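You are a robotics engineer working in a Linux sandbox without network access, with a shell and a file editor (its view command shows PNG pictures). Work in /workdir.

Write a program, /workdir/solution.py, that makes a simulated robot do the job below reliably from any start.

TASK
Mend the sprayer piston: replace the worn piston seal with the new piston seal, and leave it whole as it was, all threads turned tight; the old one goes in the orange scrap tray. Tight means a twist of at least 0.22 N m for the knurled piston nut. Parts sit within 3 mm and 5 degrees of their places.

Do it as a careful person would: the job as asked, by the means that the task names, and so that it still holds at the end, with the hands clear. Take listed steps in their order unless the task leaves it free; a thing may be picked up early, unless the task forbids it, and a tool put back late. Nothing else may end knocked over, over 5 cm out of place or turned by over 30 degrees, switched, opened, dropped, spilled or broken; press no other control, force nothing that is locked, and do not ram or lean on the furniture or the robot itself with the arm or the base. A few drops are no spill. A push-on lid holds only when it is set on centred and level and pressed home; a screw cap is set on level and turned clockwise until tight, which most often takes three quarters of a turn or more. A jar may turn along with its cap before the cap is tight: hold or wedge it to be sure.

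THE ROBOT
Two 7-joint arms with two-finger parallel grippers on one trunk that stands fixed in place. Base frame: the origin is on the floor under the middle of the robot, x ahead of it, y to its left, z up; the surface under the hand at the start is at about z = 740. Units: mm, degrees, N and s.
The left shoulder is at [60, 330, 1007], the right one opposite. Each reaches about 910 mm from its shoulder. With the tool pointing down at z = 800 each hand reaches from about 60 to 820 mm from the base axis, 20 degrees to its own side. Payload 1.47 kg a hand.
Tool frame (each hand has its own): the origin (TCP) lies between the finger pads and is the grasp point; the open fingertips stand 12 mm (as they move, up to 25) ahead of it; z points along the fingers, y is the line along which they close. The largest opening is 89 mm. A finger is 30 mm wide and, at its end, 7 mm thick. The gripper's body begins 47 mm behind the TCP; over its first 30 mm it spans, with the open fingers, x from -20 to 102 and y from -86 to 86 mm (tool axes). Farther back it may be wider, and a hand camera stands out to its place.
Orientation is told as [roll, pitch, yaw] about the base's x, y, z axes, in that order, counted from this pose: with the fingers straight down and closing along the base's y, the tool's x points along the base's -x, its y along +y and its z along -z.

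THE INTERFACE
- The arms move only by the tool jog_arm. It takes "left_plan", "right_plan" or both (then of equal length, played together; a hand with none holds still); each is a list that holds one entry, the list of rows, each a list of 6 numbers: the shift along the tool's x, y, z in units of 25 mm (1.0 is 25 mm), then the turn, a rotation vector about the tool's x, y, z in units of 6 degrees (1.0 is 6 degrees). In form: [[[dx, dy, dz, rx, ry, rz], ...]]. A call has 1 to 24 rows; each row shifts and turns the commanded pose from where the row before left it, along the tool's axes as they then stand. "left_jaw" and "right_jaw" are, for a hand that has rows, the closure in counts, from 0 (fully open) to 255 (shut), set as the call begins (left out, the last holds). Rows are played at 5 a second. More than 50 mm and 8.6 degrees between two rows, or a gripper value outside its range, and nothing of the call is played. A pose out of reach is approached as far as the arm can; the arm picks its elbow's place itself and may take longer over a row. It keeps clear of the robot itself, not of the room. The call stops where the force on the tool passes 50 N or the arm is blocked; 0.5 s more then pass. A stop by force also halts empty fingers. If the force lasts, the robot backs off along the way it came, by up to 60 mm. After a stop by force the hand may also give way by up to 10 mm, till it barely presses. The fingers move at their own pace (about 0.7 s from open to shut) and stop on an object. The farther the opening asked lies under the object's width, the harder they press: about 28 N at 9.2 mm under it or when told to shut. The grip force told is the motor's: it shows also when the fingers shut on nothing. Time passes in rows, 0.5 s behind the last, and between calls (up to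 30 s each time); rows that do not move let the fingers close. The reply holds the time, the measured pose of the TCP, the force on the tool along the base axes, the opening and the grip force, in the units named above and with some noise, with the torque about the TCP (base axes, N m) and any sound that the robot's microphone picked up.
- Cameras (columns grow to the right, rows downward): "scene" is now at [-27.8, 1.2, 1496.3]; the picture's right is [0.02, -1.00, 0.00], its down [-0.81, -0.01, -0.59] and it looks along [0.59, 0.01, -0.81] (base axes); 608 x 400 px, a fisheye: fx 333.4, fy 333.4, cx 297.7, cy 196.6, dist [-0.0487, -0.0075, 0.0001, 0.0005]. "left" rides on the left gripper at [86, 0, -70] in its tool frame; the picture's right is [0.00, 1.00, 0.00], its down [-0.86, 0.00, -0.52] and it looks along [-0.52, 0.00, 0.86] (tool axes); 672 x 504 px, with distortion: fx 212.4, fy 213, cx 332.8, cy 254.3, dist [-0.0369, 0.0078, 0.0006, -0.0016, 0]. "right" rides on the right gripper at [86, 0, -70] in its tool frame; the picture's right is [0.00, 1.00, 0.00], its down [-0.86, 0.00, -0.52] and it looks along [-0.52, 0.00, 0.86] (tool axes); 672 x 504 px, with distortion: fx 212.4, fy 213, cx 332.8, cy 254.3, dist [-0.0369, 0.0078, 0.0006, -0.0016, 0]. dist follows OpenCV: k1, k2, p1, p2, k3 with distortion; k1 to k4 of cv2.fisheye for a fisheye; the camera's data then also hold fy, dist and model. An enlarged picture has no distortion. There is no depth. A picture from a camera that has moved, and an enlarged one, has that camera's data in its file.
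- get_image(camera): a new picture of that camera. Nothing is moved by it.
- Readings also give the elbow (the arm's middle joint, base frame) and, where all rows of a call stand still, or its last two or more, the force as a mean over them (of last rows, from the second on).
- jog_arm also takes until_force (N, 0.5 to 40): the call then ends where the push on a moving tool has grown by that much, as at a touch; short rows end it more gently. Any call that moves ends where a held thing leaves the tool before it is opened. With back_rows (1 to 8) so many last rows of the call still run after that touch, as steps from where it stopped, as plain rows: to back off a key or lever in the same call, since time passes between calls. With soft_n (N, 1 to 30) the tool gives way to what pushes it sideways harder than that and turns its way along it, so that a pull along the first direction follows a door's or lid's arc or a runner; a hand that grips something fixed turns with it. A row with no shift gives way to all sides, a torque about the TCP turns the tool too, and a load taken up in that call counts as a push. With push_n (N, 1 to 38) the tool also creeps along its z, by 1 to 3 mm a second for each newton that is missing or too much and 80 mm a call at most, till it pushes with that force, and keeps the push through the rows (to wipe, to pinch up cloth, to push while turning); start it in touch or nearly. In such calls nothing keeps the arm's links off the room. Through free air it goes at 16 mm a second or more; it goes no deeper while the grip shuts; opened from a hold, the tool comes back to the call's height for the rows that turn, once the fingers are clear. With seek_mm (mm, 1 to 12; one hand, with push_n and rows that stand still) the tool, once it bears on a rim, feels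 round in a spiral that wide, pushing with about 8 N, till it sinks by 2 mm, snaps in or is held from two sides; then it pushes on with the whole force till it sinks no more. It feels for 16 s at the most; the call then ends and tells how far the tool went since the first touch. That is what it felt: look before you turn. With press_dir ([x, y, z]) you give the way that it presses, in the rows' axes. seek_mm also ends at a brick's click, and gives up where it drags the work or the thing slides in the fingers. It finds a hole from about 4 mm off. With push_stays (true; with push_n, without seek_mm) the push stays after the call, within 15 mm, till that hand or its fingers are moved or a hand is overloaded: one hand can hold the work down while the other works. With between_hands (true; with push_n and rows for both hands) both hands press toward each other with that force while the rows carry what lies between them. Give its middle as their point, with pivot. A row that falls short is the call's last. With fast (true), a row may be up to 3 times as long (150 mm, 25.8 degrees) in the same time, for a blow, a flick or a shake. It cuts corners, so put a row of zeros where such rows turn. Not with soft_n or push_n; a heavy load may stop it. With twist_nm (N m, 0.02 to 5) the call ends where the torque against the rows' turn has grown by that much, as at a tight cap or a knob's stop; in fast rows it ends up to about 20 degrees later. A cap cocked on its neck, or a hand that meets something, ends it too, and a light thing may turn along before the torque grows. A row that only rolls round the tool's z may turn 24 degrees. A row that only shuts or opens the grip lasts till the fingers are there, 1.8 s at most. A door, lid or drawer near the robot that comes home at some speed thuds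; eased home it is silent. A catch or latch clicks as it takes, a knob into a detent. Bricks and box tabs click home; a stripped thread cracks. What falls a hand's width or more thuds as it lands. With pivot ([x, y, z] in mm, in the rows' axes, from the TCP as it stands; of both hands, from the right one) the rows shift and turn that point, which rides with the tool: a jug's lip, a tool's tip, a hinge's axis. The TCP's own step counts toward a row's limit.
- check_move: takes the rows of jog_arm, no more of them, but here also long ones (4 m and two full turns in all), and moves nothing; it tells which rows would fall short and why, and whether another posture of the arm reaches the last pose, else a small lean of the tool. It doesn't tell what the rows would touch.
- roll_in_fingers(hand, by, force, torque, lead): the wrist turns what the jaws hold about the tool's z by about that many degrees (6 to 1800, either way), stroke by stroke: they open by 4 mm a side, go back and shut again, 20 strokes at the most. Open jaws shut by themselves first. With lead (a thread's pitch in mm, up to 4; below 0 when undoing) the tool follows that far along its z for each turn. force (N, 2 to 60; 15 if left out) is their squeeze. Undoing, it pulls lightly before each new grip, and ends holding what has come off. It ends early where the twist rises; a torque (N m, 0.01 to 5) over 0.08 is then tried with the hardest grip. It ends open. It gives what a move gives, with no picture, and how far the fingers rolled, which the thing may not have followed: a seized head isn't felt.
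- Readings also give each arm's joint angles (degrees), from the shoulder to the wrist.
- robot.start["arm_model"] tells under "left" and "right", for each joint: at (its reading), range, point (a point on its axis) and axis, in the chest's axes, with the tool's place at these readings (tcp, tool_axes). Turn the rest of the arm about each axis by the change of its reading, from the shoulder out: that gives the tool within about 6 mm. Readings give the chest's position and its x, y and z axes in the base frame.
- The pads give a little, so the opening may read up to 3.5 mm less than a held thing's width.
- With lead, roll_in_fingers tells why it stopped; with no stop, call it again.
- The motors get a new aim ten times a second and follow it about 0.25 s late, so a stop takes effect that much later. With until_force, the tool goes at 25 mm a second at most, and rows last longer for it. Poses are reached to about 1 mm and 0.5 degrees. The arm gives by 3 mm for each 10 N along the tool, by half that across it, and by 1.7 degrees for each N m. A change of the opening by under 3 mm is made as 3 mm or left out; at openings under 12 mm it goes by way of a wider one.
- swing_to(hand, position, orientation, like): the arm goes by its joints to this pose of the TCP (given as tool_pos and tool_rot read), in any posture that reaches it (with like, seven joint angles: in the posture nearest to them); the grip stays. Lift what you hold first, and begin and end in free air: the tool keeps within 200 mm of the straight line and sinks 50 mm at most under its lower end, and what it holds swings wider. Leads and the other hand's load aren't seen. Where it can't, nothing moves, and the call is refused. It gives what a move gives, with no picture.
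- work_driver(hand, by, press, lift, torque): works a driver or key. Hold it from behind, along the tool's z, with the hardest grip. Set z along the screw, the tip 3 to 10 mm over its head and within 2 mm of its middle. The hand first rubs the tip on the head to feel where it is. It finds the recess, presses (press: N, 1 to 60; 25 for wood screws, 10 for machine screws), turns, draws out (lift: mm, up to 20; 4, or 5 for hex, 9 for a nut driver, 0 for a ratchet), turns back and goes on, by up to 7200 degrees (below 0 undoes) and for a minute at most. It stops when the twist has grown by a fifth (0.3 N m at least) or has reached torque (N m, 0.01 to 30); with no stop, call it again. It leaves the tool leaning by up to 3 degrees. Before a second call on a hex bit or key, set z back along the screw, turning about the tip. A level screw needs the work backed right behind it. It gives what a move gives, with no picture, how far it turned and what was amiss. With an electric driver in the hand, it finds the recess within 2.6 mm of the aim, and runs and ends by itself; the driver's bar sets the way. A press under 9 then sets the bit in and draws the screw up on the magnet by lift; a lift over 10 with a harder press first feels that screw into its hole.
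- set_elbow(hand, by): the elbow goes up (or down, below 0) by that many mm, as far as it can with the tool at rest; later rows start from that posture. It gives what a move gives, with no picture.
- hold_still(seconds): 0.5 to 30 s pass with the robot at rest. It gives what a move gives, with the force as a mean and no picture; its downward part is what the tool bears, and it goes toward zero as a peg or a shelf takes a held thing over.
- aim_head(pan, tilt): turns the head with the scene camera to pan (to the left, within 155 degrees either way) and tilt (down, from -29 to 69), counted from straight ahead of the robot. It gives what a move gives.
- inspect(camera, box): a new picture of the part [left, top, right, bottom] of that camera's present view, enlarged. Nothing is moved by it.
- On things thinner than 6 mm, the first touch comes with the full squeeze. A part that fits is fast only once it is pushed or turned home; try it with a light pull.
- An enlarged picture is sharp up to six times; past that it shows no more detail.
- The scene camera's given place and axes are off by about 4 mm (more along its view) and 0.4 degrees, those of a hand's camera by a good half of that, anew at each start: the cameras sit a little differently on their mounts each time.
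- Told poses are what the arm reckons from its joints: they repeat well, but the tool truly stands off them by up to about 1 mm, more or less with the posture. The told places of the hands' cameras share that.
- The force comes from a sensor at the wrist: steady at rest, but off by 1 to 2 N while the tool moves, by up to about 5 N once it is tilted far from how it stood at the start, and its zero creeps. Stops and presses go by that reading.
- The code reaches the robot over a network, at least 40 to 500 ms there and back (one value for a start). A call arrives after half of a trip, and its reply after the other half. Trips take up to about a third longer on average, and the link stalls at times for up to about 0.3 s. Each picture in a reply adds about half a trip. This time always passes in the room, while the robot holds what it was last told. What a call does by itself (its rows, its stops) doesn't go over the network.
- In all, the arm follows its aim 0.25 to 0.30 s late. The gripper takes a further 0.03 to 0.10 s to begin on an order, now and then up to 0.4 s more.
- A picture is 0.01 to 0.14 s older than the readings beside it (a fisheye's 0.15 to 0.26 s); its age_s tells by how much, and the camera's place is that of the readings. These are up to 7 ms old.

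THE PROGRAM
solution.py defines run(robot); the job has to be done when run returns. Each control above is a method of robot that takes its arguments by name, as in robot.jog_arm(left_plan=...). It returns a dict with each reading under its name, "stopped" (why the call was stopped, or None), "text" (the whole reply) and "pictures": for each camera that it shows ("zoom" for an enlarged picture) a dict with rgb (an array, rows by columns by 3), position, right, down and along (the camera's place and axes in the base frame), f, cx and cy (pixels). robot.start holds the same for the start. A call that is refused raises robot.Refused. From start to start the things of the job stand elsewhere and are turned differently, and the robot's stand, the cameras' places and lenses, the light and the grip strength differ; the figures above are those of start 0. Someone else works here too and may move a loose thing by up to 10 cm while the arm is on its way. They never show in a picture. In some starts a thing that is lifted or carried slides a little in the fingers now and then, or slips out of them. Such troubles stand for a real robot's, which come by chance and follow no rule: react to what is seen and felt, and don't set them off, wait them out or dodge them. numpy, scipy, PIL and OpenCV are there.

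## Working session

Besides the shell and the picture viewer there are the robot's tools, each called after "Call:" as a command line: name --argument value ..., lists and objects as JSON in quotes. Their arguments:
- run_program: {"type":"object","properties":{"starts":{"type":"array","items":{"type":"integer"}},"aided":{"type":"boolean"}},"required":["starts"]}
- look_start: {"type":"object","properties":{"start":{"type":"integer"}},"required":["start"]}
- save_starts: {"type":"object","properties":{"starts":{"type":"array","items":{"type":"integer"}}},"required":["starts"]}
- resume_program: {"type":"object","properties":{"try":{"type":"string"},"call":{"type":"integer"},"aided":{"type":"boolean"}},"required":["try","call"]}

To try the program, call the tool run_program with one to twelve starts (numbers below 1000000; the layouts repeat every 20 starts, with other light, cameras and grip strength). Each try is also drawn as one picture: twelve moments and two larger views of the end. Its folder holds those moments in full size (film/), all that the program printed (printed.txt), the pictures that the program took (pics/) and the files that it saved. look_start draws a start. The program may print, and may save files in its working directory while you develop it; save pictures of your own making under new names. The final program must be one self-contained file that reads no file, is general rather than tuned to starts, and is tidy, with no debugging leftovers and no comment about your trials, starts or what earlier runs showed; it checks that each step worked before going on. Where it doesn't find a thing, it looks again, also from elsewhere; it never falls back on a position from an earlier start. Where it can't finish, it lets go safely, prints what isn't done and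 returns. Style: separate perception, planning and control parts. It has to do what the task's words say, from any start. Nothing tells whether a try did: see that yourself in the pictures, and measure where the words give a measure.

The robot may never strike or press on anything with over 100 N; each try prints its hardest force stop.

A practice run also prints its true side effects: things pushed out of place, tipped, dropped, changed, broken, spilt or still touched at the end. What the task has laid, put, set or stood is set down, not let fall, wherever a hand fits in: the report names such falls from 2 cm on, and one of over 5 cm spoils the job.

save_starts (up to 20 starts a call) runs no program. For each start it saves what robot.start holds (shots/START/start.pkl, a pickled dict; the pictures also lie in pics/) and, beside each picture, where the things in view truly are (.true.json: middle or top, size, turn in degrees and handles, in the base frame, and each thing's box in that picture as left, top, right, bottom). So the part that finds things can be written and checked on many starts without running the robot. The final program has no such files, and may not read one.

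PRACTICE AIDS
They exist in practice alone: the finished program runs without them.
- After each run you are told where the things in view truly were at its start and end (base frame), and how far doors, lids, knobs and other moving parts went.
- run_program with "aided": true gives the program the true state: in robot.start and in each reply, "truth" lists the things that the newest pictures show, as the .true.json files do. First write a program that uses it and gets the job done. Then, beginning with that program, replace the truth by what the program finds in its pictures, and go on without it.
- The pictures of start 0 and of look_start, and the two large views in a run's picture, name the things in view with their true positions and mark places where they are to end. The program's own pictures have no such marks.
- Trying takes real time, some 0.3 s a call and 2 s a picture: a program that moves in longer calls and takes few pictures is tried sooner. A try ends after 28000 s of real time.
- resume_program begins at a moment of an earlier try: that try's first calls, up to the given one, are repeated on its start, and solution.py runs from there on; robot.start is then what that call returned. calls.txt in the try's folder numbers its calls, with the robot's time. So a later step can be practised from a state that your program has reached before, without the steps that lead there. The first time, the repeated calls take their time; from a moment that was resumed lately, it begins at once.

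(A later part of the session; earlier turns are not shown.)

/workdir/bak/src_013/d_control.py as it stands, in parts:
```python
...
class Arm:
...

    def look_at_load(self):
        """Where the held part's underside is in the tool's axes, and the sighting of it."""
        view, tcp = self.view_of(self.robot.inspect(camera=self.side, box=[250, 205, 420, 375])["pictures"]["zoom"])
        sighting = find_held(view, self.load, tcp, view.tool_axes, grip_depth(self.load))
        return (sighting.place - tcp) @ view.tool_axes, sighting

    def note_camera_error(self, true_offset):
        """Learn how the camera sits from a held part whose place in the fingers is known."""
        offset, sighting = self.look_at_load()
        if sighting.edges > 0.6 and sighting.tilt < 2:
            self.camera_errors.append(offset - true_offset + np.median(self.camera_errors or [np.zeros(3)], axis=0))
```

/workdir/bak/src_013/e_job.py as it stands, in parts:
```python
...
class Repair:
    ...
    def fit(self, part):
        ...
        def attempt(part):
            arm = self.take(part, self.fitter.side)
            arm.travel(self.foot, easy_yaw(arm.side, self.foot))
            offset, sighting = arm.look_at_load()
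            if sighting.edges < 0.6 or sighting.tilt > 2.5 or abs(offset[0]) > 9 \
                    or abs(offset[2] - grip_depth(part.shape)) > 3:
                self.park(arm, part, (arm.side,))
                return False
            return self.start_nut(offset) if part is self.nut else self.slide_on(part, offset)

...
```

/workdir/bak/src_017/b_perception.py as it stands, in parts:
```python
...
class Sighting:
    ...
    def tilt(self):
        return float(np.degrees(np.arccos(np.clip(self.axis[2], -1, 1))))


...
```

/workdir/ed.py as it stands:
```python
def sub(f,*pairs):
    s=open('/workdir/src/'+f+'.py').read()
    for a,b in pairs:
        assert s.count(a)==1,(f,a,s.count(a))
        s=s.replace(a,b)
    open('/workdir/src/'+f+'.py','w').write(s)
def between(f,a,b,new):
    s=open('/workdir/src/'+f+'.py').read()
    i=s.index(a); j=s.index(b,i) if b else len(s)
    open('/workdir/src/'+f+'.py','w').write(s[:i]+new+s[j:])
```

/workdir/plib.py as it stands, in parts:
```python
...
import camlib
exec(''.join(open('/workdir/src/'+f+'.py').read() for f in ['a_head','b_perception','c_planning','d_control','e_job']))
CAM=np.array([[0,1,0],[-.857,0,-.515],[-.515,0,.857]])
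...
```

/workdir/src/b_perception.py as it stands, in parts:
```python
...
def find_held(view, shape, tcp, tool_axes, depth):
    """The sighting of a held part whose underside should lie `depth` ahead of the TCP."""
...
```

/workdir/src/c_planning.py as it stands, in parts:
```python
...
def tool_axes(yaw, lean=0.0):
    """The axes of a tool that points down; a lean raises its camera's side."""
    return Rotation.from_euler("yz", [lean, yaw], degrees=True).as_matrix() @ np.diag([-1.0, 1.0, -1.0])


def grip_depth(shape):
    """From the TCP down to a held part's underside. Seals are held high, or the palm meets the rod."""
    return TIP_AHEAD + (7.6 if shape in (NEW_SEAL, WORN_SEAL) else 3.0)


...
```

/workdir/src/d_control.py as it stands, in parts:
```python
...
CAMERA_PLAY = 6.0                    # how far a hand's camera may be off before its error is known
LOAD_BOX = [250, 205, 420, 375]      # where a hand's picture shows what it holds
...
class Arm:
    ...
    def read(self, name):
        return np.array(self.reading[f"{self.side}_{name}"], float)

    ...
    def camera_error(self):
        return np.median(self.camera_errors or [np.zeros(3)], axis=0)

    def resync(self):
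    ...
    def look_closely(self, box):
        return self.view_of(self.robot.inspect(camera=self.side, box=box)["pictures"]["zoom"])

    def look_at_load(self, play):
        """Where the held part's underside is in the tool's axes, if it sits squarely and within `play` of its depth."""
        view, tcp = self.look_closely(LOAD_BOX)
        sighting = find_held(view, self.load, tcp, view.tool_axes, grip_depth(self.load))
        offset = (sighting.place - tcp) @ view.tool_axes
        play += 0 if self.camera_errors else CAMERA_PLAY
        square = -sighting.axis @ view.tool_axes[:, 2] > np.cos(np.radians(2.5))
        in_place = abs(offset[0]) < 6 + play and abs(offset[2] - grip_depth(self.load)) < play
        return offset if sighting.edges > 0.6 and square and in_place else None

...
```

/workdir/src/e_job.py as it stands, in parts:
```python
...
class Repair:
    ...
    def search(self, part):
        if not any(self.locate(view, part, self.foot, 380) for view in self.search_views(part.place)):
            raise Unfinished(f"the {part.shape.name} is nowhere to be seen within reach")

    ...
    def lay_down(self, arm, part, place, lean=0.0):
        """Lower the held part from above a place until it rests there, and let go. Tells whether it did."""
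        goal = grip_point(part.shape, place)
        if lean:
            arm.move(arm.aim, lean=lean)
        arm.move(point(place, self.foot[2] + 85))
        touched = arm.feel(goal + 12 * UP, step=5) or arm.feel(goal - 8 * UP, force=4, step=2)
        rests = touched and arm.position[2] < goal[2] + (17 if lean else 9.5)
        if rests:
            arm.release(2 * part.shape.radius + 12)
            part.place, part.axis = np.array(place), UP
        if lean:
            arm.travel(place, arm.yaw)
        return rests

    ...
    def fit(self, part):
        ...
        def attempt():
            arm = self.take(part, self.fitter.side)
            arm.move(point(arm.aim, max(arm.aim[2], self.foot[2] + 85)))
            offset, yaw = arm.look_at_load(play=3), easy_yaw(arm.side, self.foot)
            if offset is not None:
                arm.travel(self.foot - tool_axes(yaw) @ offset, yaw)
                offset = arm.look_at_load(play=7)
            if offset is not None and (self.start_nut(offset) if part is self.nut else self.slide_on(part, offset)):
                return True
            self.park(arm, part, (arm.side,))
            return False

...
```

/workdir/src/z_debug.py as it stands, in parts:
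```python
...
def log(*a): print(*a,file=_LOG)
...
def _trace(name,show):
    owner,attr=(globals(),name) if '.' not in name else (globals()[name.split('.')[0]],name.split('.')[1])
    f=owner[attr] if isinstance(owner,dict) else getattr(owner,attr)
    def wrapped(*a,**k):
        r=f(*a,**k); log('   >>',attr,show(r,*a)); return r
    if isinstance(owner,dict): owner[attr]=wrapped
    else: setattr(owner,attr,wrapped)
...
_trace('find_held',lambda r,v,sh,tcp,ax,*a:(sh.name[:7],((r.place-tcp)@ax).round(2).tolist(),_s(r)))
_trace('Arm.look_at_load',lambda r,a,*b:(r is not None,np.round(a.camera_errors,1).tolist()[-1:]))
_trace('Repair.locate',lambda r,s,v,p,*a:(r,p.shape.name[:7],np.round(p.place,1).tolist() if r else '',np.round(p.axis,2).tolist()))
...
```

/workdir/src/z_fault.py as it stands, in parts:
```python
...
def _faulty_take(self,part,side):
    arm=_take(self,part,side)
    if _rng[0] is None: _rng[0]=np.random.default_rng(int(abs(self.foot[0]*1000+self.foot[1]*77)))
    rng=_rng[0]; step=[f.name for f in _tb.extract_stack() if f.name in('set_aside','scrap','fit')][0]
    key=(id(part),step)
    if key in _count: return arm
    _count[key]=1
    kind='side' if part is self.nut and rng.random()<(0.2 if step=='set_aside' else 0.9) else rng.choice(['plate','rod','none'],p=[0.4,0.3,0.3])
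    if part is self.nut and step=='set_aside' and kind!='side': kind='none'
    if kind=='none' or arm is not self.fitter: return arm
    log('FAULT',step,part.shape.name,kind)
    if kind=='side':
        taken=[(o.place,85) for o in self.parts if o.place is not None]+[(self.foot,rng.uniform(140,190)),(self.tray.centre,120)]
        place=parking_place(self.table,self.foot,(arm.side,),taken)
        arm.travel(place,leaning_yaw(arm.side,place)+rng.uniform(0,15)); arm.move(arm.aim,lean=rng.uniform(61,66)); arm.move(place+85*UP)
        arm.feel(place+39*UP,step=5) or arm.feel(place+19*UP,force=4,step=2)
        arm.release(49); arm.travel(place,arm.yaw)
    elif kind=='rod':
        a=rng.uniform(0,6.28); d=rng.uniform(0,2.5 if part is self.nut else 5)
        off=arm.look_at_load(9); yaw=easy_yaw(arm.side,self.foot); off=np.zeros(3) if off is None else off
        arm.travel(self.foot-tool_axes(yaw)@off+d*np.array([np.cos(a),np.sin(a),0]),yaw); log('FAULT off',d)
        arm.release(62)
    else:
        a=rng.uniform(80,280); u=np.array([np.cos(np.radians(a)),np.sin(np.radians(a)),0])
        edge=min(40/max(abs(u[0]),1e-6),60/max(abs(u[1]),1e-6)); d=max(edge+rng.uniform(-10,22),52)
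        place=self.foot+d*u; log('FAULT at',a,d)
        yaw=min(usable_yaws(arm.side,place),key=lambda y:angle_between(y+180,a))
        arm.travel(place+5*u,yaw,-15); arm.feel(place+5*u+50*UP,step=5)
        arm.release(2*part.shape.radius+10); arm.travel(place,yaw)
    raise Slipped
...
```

```bash
cd /workdir; grep -nE "find_held|look_at_load|slide_on" runs/023_start221/log.txt | grep -v inspect | cut -c1-200 | head -60; python3 digest.py 023 | grep -vE "slide_on" | cut -c1-200
```

```text
247:   >> find_held ('brass g', [-3.22, -3.22, 32.43], '[544.5 119.3 897.4] e0.87 c0.00 tilt0.0')
248:   >> look_at_load (True, [])
267:   >> find_held ('blue pa', [0.24, -0.67, 20.55], '[540.3 119.2 909.1] e0.86 c0.00 tilt0.0')
268:   >> look_at_load (False, [[-3.0, -2.5, 6.0]])
284:   >> find_held ('leather', [0.16, -0.69, 18.96], '[539.8 119.1 911. ] e0.81 c0.00 tilt0.6')
285:   >> look_at_load (False, [[-3.0, -2.5, 6.0]])
304:   >> find_held ('blue pa', [-0.66, -0.65, 19.55], '[541.3 119.  910.8] e0.85 c0.00 tilt0.0')
305:   >> look_at_load (False, [[-3.0, -2.5, 6.0]])
321:   >> find_held ('worn pi', [0.35, -0.67, 24.11], '[540.6 118.2 905.8] e0.69 c0.00 tilt0.0')
322:   >> look_at_load (False, [[-3.0, -2.5, 6.0]])
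372:   >> find_held ('new pis', [0.63, -0.59, 25.63], '[5.411e+02 5.000e-01 7.996e+02] e0.86 c0.00 tilt0.0')
373:   >> look_at_load (False, [[-3.0, -2.5, 6.0]])
395:   >> find_held ('new pis', [0.47, -0.61, 25.42], '[443.3 -21.9 799.8] e0.90 c0.00 tilt0.0')
396:   >> look_at_load (False, [[-3.0, -2.5, 6.0]])
418:   >> find_held ('new pis', [1.09, -0.6, 25.02], '[442.7 -21.5 800.3] e0.89 c0.00 tilt0.0')
419:   >> look_at_load (False, [[-3.0, -2.5, 6.0]])
441:   >> find_held ('new pis', [1.4, -0.61, 24.83], '[442.7 -22.8 800.2] e0.91 c0.00 tilt0.0')
442:   >> look_at_load (False, [[-3.0, -2.5, 6.0]])
464:   >> find_held ('new pis', [0.76, -0.57, 25.0], '[442.3 -22.  800.2] e0.92 c0.00 tilt0.0')
465:   >> look_at_load (False, [[-3.0, -2.5, 6.0]])
487:   >> find_held ('new pis', [0.91, -0.62, 25.2], '[442.8 -23.3 800. ] e0.91 c0.00 tilt0.0')
488:   >> look_at_load (False, [[-3.0, -2.5, 6.0]])
510:   >> find_held ('new pis', [1.48, -0.62, 25.09], '[442.6 -22.8 799.7] e0.91 c0.00 tilt0.0')
511:   >> look_at_load (False, [[-3.0, -2.5, 6.0]])
533:   >> find_held ('new pis', [0.6, -0.58, 24.79], '[441.6 -21.6 799.8] e0.92 c0.00 tilt0.0')
534:   >> look_at_load (False, [[-3.0, -2.5, 6.0]])
556:   >> find_held ('new pis', [0.06, -0.6, 25.4], '[442.8 -21.1 800.1] e0.91 c0.00 tilt0.0')
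557:   >> look_at_load (False, [[-3.0, -2.5, 6.0]])
579:   >> find_held ('new pis', [1.23, -0.62, 25.24], '[443.8 -22.8 799.7] e0.91 c0.00 tilt0.0')
580:   >> look_at_load (False, [[-3.0, -2.5, 6.0]])
023_start217 maxF 6 276 tighten/wring j1 11 73 j7 -150 129 looks 0 search 1 parks 5 bad 0 wring 1 ['888.9', '888.8'] [640.1 119.3]
     ! 140 334.2 travel/move l [555.4, 250.5, 930.7] [0.2, -0.3, 62.0] F [-0.6, 0.0, 0.4] Tz 0.02 w 32.8 0.0 j 23 -110 stopped in row 6 (left hand): the held thing left the tool heard: thud
     ! 225 547.3 fit/start_nut l [489.4, 69.4, 898.4] [0.2, 0.1, 38.9] F [-0.6, 1.2, 0.6] Tz 0.0 w 36.9 27.3 j 23 -108 push=6 seek=3 stopped in row 4 (left hand): it sank and bears again, or is held f
023_start221 maxF 4 26 take_off/unscrew/screw j1 6 151 j7 -136 145 looks 0 search 1 parks 21 bad 0 wring 0 ['888.6'] [540.1 119.8]
     ! 34 94.8 park/travel/move l [407.8, 147.6, 928.7] [-0.1, -0.1, -67.7] F [0.0, -0.5, -0.1] Tz 0.0 w 24.4 0.0 j 53 145 stopped in row 4 (left hand): the held thing left the tool heard: thud
023_start222 maxF 7 30 take_off/unscrew/comes_along j1 6 56 j7 -141 134 looks 0 search 0 parks 5 bad 0 wring 1 ['889.2', '889.1'] [489.9  70.4]
023_start225 maxF 7 30 take_off/unscrew/comes_along j1 -11 48 j7 -146 152 looks 0 search 0 parks 5 bad 0 wring 1 ['889.2', '889.1'] [439.4 119.2]
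023_start226 maxF 7 30 take_off/unscrew/comes_along j1 8 53 j7 -136 120 looks 0 search 0 parks 5 bad 0 wring 1 ['889.2', '889.4'] [640.  120.6]
023_start227 maxF 7 30 take_off/unscrew/comes_along j1 5 63 j7 -140 126 looks 0 search 0 parks 5 bad 0 wring 1 ['887.8', '888.0'] [540.  -29.1]
023_start231 maxF 7 41 take_off/unscrew/comes_along j1 8 54 j7 -140 123 looks 0 search 0 parks 6 bad 0 wring 1 ['889.0', '889.0'] [639.9  20.4]
023_start234 maxF 6 30 take_off/unscrew/comes_along j1 5 57 j7 -152 143 looks 0 search 0 parks 6 bad 0 wring 1 ['889.6', '889.4'] [540.7  69.5]
```

```bash
cd /workdir; sed -n '243,246p;263,266p' runs/023_start221/log.txt | sed -E 's/new p\[[^]]*\] t0 //; s/knurl.*//' | cut -c1-200; cat > e1.py <<'E'
from ed import *
sub('d_control',
('''        return np.median(self.camera_errors or [np.zeros(3)], axis=0)
''','''        """The lower median of the looks, since a part that has slid in the fingers gives too great a depth."""
        return np.percentile(self.camera_errors or [np.zeros(3)], 50, axis=0, method="lower")
'''))
between('d_control','    def look_at_load(self',None,'''    def look_at_load(self):
        """Where the held part's underside is in the tool's axes, or None unless it sits squarely."""
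        view, tcp = self.look_closely(LOAD_BOX)
        sighting = find_held(view, self.load, tcp, view.tool_axes, grip_depth(self.load))
        square = -sighting.axis @ view.tool_axes[:, 2] > np.cos(np.radians(2.5))
        return (sighting.place - tcp) @ view.tool_axes if sighting.edges > 0.6 and square else None

    def good_hold(self, play):
        """What a look at the load tells, or None unless it also sits within `play` of where it should."""
        offset = self.look_at_load()
        play += CAMERA_PLAY if len(self.camera_errors) < 2 else 0
        if offset is None or abs(offset[0]) > 6 + play or abs(offset[2] - grip_depth(self.load)) > play:
            return None
        return offset

    def note_camera_error(self, true_offset):
        """Learn how the camera sits from a held part whose place in the fingers is known."""
        offset = self.look_at_load()
        if offset is not None:
            self.camera_errors.append(offset - true_offset + self.camera_error)
''')
sub('e_job',
('arm.look_at_load(play=3)','arm.good_hold(play=3)'),('arm.look_at_load(play=7)','arm.good_hold(play=7)'),
('goal[2] + (17 if lean else 9.5)','goal[2] + 17'))
sub('z_debug',("_trace('Arm.look_at_load',","_trace('Arm.note_camera_error',lambda r,a,*b:np.round(a.camera_errors,1).tolist())\n_trace('Arm.good_hold',"))
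sub('z_fault',('arm.look_at_load(9)','arm.look_at_load()'))
E
python3 e1.py; python3 - <<'E'
import glob,re,numpy as np
# how the calibration looks and the later holds spread
for f in sorted(glob.glob('/workdir/runs/02[23]*/log.txt')):
    L=open(f).read().split('\n'); cal=[];hold=[]
    for i,l in enumerate(L):
        if '>> find_held' in l:
            m=re.search(r"\('(.*?)', (\[.*?\]), .* e(\S+) c\S+ tilt(\S+?)'",l); o=eval(m[2]); d=31.6 if m[1][:3] in('new','wor') else 27
            ok='True' in L[i+1]
            (cal if 'note_camera' in L[i-2] else hold).append('%s%.1f%s'%('' if ok else '!',o[2]-d,'' if float(m[4])<2.5 else '/t%.0f'%float(m[4])))
    print(f[14:26],*cal,'|',*hold)
E
```

```text
143 366.8 take/take_off/feel l [539.6, 120.3, 911.0] [0.0, 0.0, 46.4] F [-0.3, -0.4, -1.3] Tz -0.01 w 42.3 27.1 j 78 -128 until=25 
144 367.6 take/take_off/move l [539.8, 119.7, 929.7] [0.0, 0.1, 46.4] F [0.1, -0.4, -1.3] Tz -0.02 w 42.3 26.7 j 80 -127 
145 None inspect left note_camera_error/look_at_load/look_closely
      TRUE blue [540, 120, 821] t0 leath[540, 120, 832] t0 blue [540, 120, 843] t0 brass[540, 120, 903] t0 
158 391.8 take/take_off/feel l [540.4, 120.1, 910.5] [-0.1, -0.2, 46.4] F [0.0, -0.4, -0.1] Tz -0.02 w 42.3 27.8 j 79 -128 until=25 
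159 392.7 take/take_off/move l [539.9, 120.2, 929.6] [-0.1, -0.2, 46.4] F [-0.1, -0.2, -0.3] Tz -0.01 w 42.3 27.1 j 80 -127 
160 None inspect left note_camera_error/look_at_load/look_closely
      TRUE blue [540, 120, 821] t0 leath[540, 120, 832] t0 blue [540, 119, 909] t0 brass[418, 62, 746] t0 
022_start204 5.0 -0.3 -0.4 0.0 -0.9 | -0.0 -0.0 -1.5 -1.4 -1.1 -1.4 -0.6 -0.6 -1.4 -1.3 -1.0 -1.0
022_start208 4.6 0.9 0.2 0.4 0.5 | 0.1 0.1 -0.0 -0.0 0.3 0.2 0.5 0.6 0.0 0.0 -0.4 -0.5
022_start209 5.4 0.6 0.3 -0.7 -0.5 | -0.3 -0.4 -0.8 -0.9 -1.2 -1.1 -0.3 -0.4 -0.2 -0.4 0.2 0.1
022_start210 1.5 -0.1 0.5 0.6 -1.3 | -0.8 -1.0 -0.8 -0.8 -0.8 -0.8 0.4 0.5 -0.7 -0.5 -1.6 -1.4
022_start212 3.4 0.4 0.2 -0.1 -1.4 | 1.1 0.8 -0.9 -0.8 -0.7 -0.7 -0.3 -0.2 -0.4 -0.4 -0.7 -0.7
022_start213 5.5 -0.8 -0.2 0.7 -0.2 | 0.2 -0.3 -1.1 -1.1 -0.4 -0.4 -0.6 -1.1 -0.2 0.1 -0.1 -0.4
022_start214 8.8 -3.1 -1.5 -0.8 -1.5 | -0.1 -0.2 1.3 1.1 0.7 0.9 0.6 0.6 0.6 0.6 0.6 0.2
022_start215 9.2 0.2 0.7 !-4.3 -1.0 | 0.2 0.2 -0.4 -0.5 -1.1 -0.9 -0.5 -0.4 0.0 -0.2 0.4 0.3
022_start216 4.6 0.6 0.9 -0.5 -1.4 | 0.0 -0.3 0.2 0.2 -0.1 -0.3 !-3.7 0.0 -0.4 -0.4 0.1 -0.0 -1.1 -1.2
022_start217 6.5 -0.6 -0.6 0.7 -1.0 | 0.1 0.2 -0.5 -0.5 -1.0 -1.0 0.8 0.8 0.1 -0.1 -0.4
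022_start218 0.1 -0.1 -1.3 0.0 -0.3 | 0.0 0.0 -0.6 -0.4 0.2 0.1 0.1 0.2 -0.7 -0.8 -0.7 -0.8
022_start219 2.3 -0.4 0.3 1.0 -0.4 | 0.5 0.6 -0.9 -0.9 -0.5 -0.5 -0.2 -0.3 -1.2 -1.2 -0.2 -0.6
023_start217 6.6 -0.0 -0.0 -0.2 -0.8 | -0.3 -0.2 0.6 -0.5 -0.4 -0.7 -0.7 -1.2 -1.1 -0.9 -0.8 -0.1 -0.1
023_start220 4.4 -0.9 0.5 0.2 -1.7 | 0.7 2.7 !-3.3 -0.9 -1.0 -1.9 -1.8 -0.8 -0.6 -1.1 -0.7 -0.1 0.0
023_start221 5.4 !-6.4 !-8.0 !-7.4 !-7.5 | !-6.0 !-6.2 !-6.6 !-6.8 !-6.6 !-6.4 !-6.5 !-6.8 !-6.2 !-6.4
023_start222 5.8 -0.2 1.1 0.3 -1.3 | 0.3 0.2 -0.3 -0.3 -1.3 -1.3 0.4 0.2 -0.9 -0.8 -0.5 -0.4
023_start223 6.6 -0.6 -0.6 0.0 -1.3 | -1.1 -1.0 0.8 0.7 -0.6 -0.6 -0.8 -0.6 -2.1 -2.0 -0.6 -0.6
023_start225 -0.1 -0.4 0.5 -0.1 -1.0 | -0.1 -0.2 -0.1 0.0 -1.7 -1.8 0.1 0.1 -1.7 -1.6 -0.7 -1.0
023_start226 -2.4 -0.8 -1.1 0.9 -1.4 | 0.3 0.3 1.1 1.2 0.8 0.4 -0.5 -0.3 -0.6 -0.7 0.0 -0.3
023_start227 3.4 -0.1 -0.2 -0.5 -1.1 | -1.2 -1.0 -2.5 -2.4 -1.0 -1.1 -1.4 -1.3 -1.7 -1.6 -1.1 -0.8
023_start231 -1.2 -0.3 -0.1 -0.2 -1.9 | -0.4 -0.2 -1.3 -1.2 0.3 0.2 0.1 0.1 -0.4 -0.3 0.2 0.2
023_start234 2.6 -0.4 -0.3 -0.3 -2.4 | -0.9 -0.8 -1.0 -1.0 0.4 0.6 -0.8 -0.9 -0.9 -1.0 -0.7 -0.9
```

```bash
cd /workdir; python3 - <<'E'
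import glob,re,numpy as np,collections
D=collections.defaultdict(list); miss=collections.Counter(); where=collections.defaultdict(list)
for f in sorted(glob.glob('/workdir/runs/02[123]*/log.txt')+glob.glob('/workdir/runs/01[379]*/log.txt')):
    who=''
    for l in open(f):
        m=re.match(r'\d+ \S+ (get_image|inspect) (\w+) (\S+)',l)
        if m: who=m[2][:5].replace('right','left')+' '+m[3].split('/')[-2 if m[1]=='get_image' else -1]; first=True
        elif '>> find_tray' in l:
            m=re.search(r'score=([0-9.]+)',l)
            if m: D['tray',who].append((float(m[1]),0))
            else: miss['tray',who]+=1; where['tray',who].append(f[14:26])
        elif '>> find_held' in l:
            m=re.search(r"\('(.*?)', .* e(\S+) c",l); D['held',m[1]].append((float(m[2]),0))
        elif '>> find [' in l and 'piston\'' not in l and first:
            first=False; n=l.split("'")[1]; m=re.search(r' e(\S+) c(\S+) tilt',l)
            if m: D[n,who].append((float(m[1]),float(m[2])))
            else: miss[n,who]+=1; where[n,who].append(f[14:26])
        elif '>> is_bare False' in l: miss['bare',who]+=1; where['bare',who].append(f[14:26])
for k in sorted(set(D)|set(miss)):
    a=np.array(D[k]) if D[k] else np.zeros((1,2))
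    print(k,len(D[k]),'miss',miss[k],np.percentile(a,[0,3,10,50],axis=0).T.round(2).tolist(),*sorted(set(where[k]))[:5])
E
```

```text
('blue pa', 'left approach') 56 miss 0 [[0.82, 0.83, 0.85, 0.9], [0.75, 1.0, 1.0, 1.0]]
('blue pa', 'left find_dropped') 1 miss 0 [[0.58, 0.58, 0.58, 0.58], [0.92, 0.92, 0.92, 0.92]]
('blue pa', 'left look_closely') 71 miss 2 [[0.49, 0.52, 0.52, 0.76], [0.83, 1.0, 1.0, 1.0]] 019_start168 019_start173
('blue pa', 'left pick') 29 miss 0 [[0.86, 0.88, 0.89, 0.9], [1.0, 1.0, 1.0, 1.0]]
('blue pa', 'left search_views') 24 miss 0 [[0.81, 0.81, 0.82, 0.9], [1.0, 1.0, 1.0, 1.0]]
('brass g', 'left approach') 23 miss 0 [[0.75, 0.77, 0.81, 0.87], [1.0, 1.0, 1.0, 1.0]]
('brass g', 'left find_dropped') 2 miss 0 [[0.64, 0.64, 0.64, 0.66], [1.0, 1.0, 1.0, 1.0]]
('brass g', 'left look_closely') 24 miss 0 [[0.54, 0.55, 0.6, 0.84], [1.0, 1.0, 1.0, 1.0]]
('brass g', 'left pick') 13 miss 0 [[0.79, 0.8, 0.82, 0.86], [1.0, 1.0, 1.0, 1.0]]
('brass g', 'left search_views') 13 miss 0 [[0.84, 0.85, 0.87, 0.94], [1.0, 1.0, 1.0, 1.0]]
('held', 'blue pa') 210 miss 0 [[0.41, 0.72, 0.82, 0.86], [0.0, 0.0, 0.0, 0.0]]
('held', 'brass g') 106 miss 0 [[0.83, 0.86, 0.87, 0.91], [0.0, 0.0, 0.0, 0.0]]
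('held', 'knurled') 56 miss 0 [[0.43, 0.72, 0.75, 0.82], [0.0, 0.0, 0.0, 0.0]]
('held', 'leather') 107 miss 0 [[0.41, 0.75, 0.8, 0.84], [0.0, 0.0, 0.0, 0.0]]
('held', 'new pis') 77 miss 0 [[0.76, 0.81, 0.85, 0.91], [0.0, 0.0, 0.0, 0.0]]
('held', 'worn pi') 34 miss 0 [[0.63, 0.63, 0.64, 0.66], [0.0, 0.0, 0.0, 0.0]]
('knurled', 'left approach') 49 miss 83 [[0.45, 0.46, 0.47, 0.59], [0.62, 0.64, 0.72, 1.0]] 017_start148 017_start150 017_start153 017_start156 017_start157
('knurled', 'left find_dropped') 1 miss 0 [[0.57, 0.57, 0.57, 0.57], [1.0, 1.0, 1.0, 1.0]]
('knurled', 'left look_closely') 21 miss 84 [[0.45, 0.46, 0.46, 0.58], [0.74, 0.75, 0.94, 1.0]] 017_start148 017_start153 017_start156 017_start157 019_start168
('knurled', 'left pick') 15 miss 0 [[0.57, 0.57, 0.6, 0.69], [1.0, 1.0, 1.0, 1.0]]
('knurled', 'left search_views') 34 miss 11 [[0.48, 0.49, 0.51, 0.6], [0.65, 0.72, 0.83, 1.0]] 017_start148 017_start150 017_start153 017_start156 022_start217
('knurled', 'scene head_views') 3 miss 3 [[0.79, 0.79, 0.79, 0.81], [0.87, 0.87, 0.87, 0.87]] 022_start217
('leather', 'left approach') 25 miss 0 [[0.8, 0.82, 0.83, 0.89], [1.0, 1.0, 1.0, 1.0]]
('leather', 'left look_closely') 21 miss 0 [[0.52, 0.54, 0.57, 0.77], [1.0, 1.0, 1.0, 1.0]]
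('leather', 'left pick') 16 miss 0 [[0.84, 0.84, 0.86, 0.87], [1.0, 1.0, 1.0, 1.0]]
('leather', 'left search_views') 8 miss 0 [[0.84, 0.84, 0.85, 0.88], [1.0, 1.0, 1.0, 1.0]]
('new pis', 'left approach') 46 miss 0 [[0.78, 0.79, 0.84, 0.88], [1.0, 1.0, 1.0, 1.0]]
('new pis', 'left look_closely') 11 miss 0 [[0.6, 0.6, 0.61, 0.76], [1.0, 1.0, 1.0, 1.0]]
('new pis', 'left measure_piston') 48 miss 2 [[0.67, 0.79, 0.91, 0.95], [0.67, 0.81, 1.0, 1.0]] 013_start64/ 022_start204
('new pis', 'left pick') 17 miss 0 [[0.81, 0.82, 0.85, 0.89], [1.0, 1.0, 1.0, 1.0]]
('new pis', 'left search_views') 9 miss 0 [[0.82, 0.82, 0.82, 0.87], [1.0, 1.0, 1.0, 1.0]]
('new pis', 'scene head_views') 0 miss 2 [[0.0, 0.0, 0.0, 0.0], [0.0, 0.0, 0.0, 0.0]] 013_start64/ 022_start204
('tray', 'left lies_in_tray') 67 miss 0 [[0.76, 0.78, 0.8, 0.82], [0.0, 0.0, 0.0, 0.0]]
('tray', 'left measure_piston') 50 miss 0 [[0.93, 0.94, 0.95, 0.96], [0.0, 0.0, 0.0, 0.0]]
('tray', 'left scrap') 44 miss 0 [[0.77, 0.78, 0.82, 0.85], [0.0, 0.0, 0.0, 0.0]]
('worn pi', 'left approach') 12 miss 0 [[0.51, 0.54, 0.6, 0.74], [0.93, 0.93, 0.94, 0.96]]
('worn pi', 'left find_dropped') 1 miss 0 [[0.57, 0.57, 0.57, 0.57], [0.89, 0.89, 0.89, 0.89]]
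('worn pi', 'left lies_in_tray') 66 miss 1 [[0.73, 0.75, 0.76, 0.81], [0.78, 0.8, 0.92, 0.96]] 013_start61/
('worn pi', 'left look_closely') 2 miss 2 [[0.46, 0.46, 0.47, 0.5], [0.83, 0.83, 0.84, 0.9]] 019_start179 021_start177
('worn pi', 'left pick') 3 miss 0 [[0.65, 0.66, 0.67, 0.75], [0.79, 0.8, 0.81, 0.91]]
('worn pi', 'left search_views') 5 miss 1 [[0.51, 0.52, 0.55, 0.62], [0.89, 0.9, 0.92, 0.96]] 013_start61/
('worn pi', 'scene head_views') 1 miss 0 [[0.86, 0.86, 0.86, 0.86], [0.96, 0.96, 0.96, 0.96]]
```

```bash
cd /workdir && ls && cat build.sh && wc -l src/*.py && awk 'length>120 {print FILENAME": "FNR}' src/[a-e]_*.py; ls bak runs | tail -50
```

```text
__pycache__
bak
build.sh
camlib.py
digest.py
dropset.py
e1.py
ed.py
faults.py
lib0.py
lib1.py
lib2.py
looks17.py
mk17.py
nutset.py
pics
plib.py
runs
sheet.py
shots
show.py
solution.py
src
start0
t1.py
t10.py
t11.py
t12.py
t13.py
t14.py
t15.py
t16.py
t17.py
t18.py
t19.py
t2.py
t20.py
t21.py
t22.py
t23.py
t24.py
t25.py
t3.py
t4.py
t5.py
t6.py
t7.py
t8.py
t9.py
v
#!/bin/bash
cd /workdir; cat src/a_head.py src/b_perception.py src/c_planning.py src/d_control.py src/e_job.py > solution.py
for x in "$@"; do cat src/$x.py >> solution.py; done
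python3 -m py_compile solution.py && wc -l solution.py
  106 src/a_head.py
  348 src/b_perception.py
  162 src/c_planning.py
  233 src/d_control.py
  507 src/e_job.py
   51 src/z_debug.py
   17 src/z_exp.py
   34 src/z_fault.py
 1458 total
015_start133
015_start134
015_start136
015_start137
016_start78
017_start148
017_start150
017_start153
017_start156
017_start157
017_start159
018_start168
018_start170
018_start173
018_start176
018_start177
018_start179
019_start168
019_start170
019_start173
019_start176
019_start177
019_start179
020_start177
021_start168
021_start170
021_start177
021_start182
022_start204
022_start208
022_start209
022_start210
022_start212
022_start213
022_start214
022_start215
022_start216
022_start217
022_start218
022_start219
023_start217
023_start220
023_start221
023_start222
023_start223
023_start225
023_start226
023_start227
023_start231
023_start234
```

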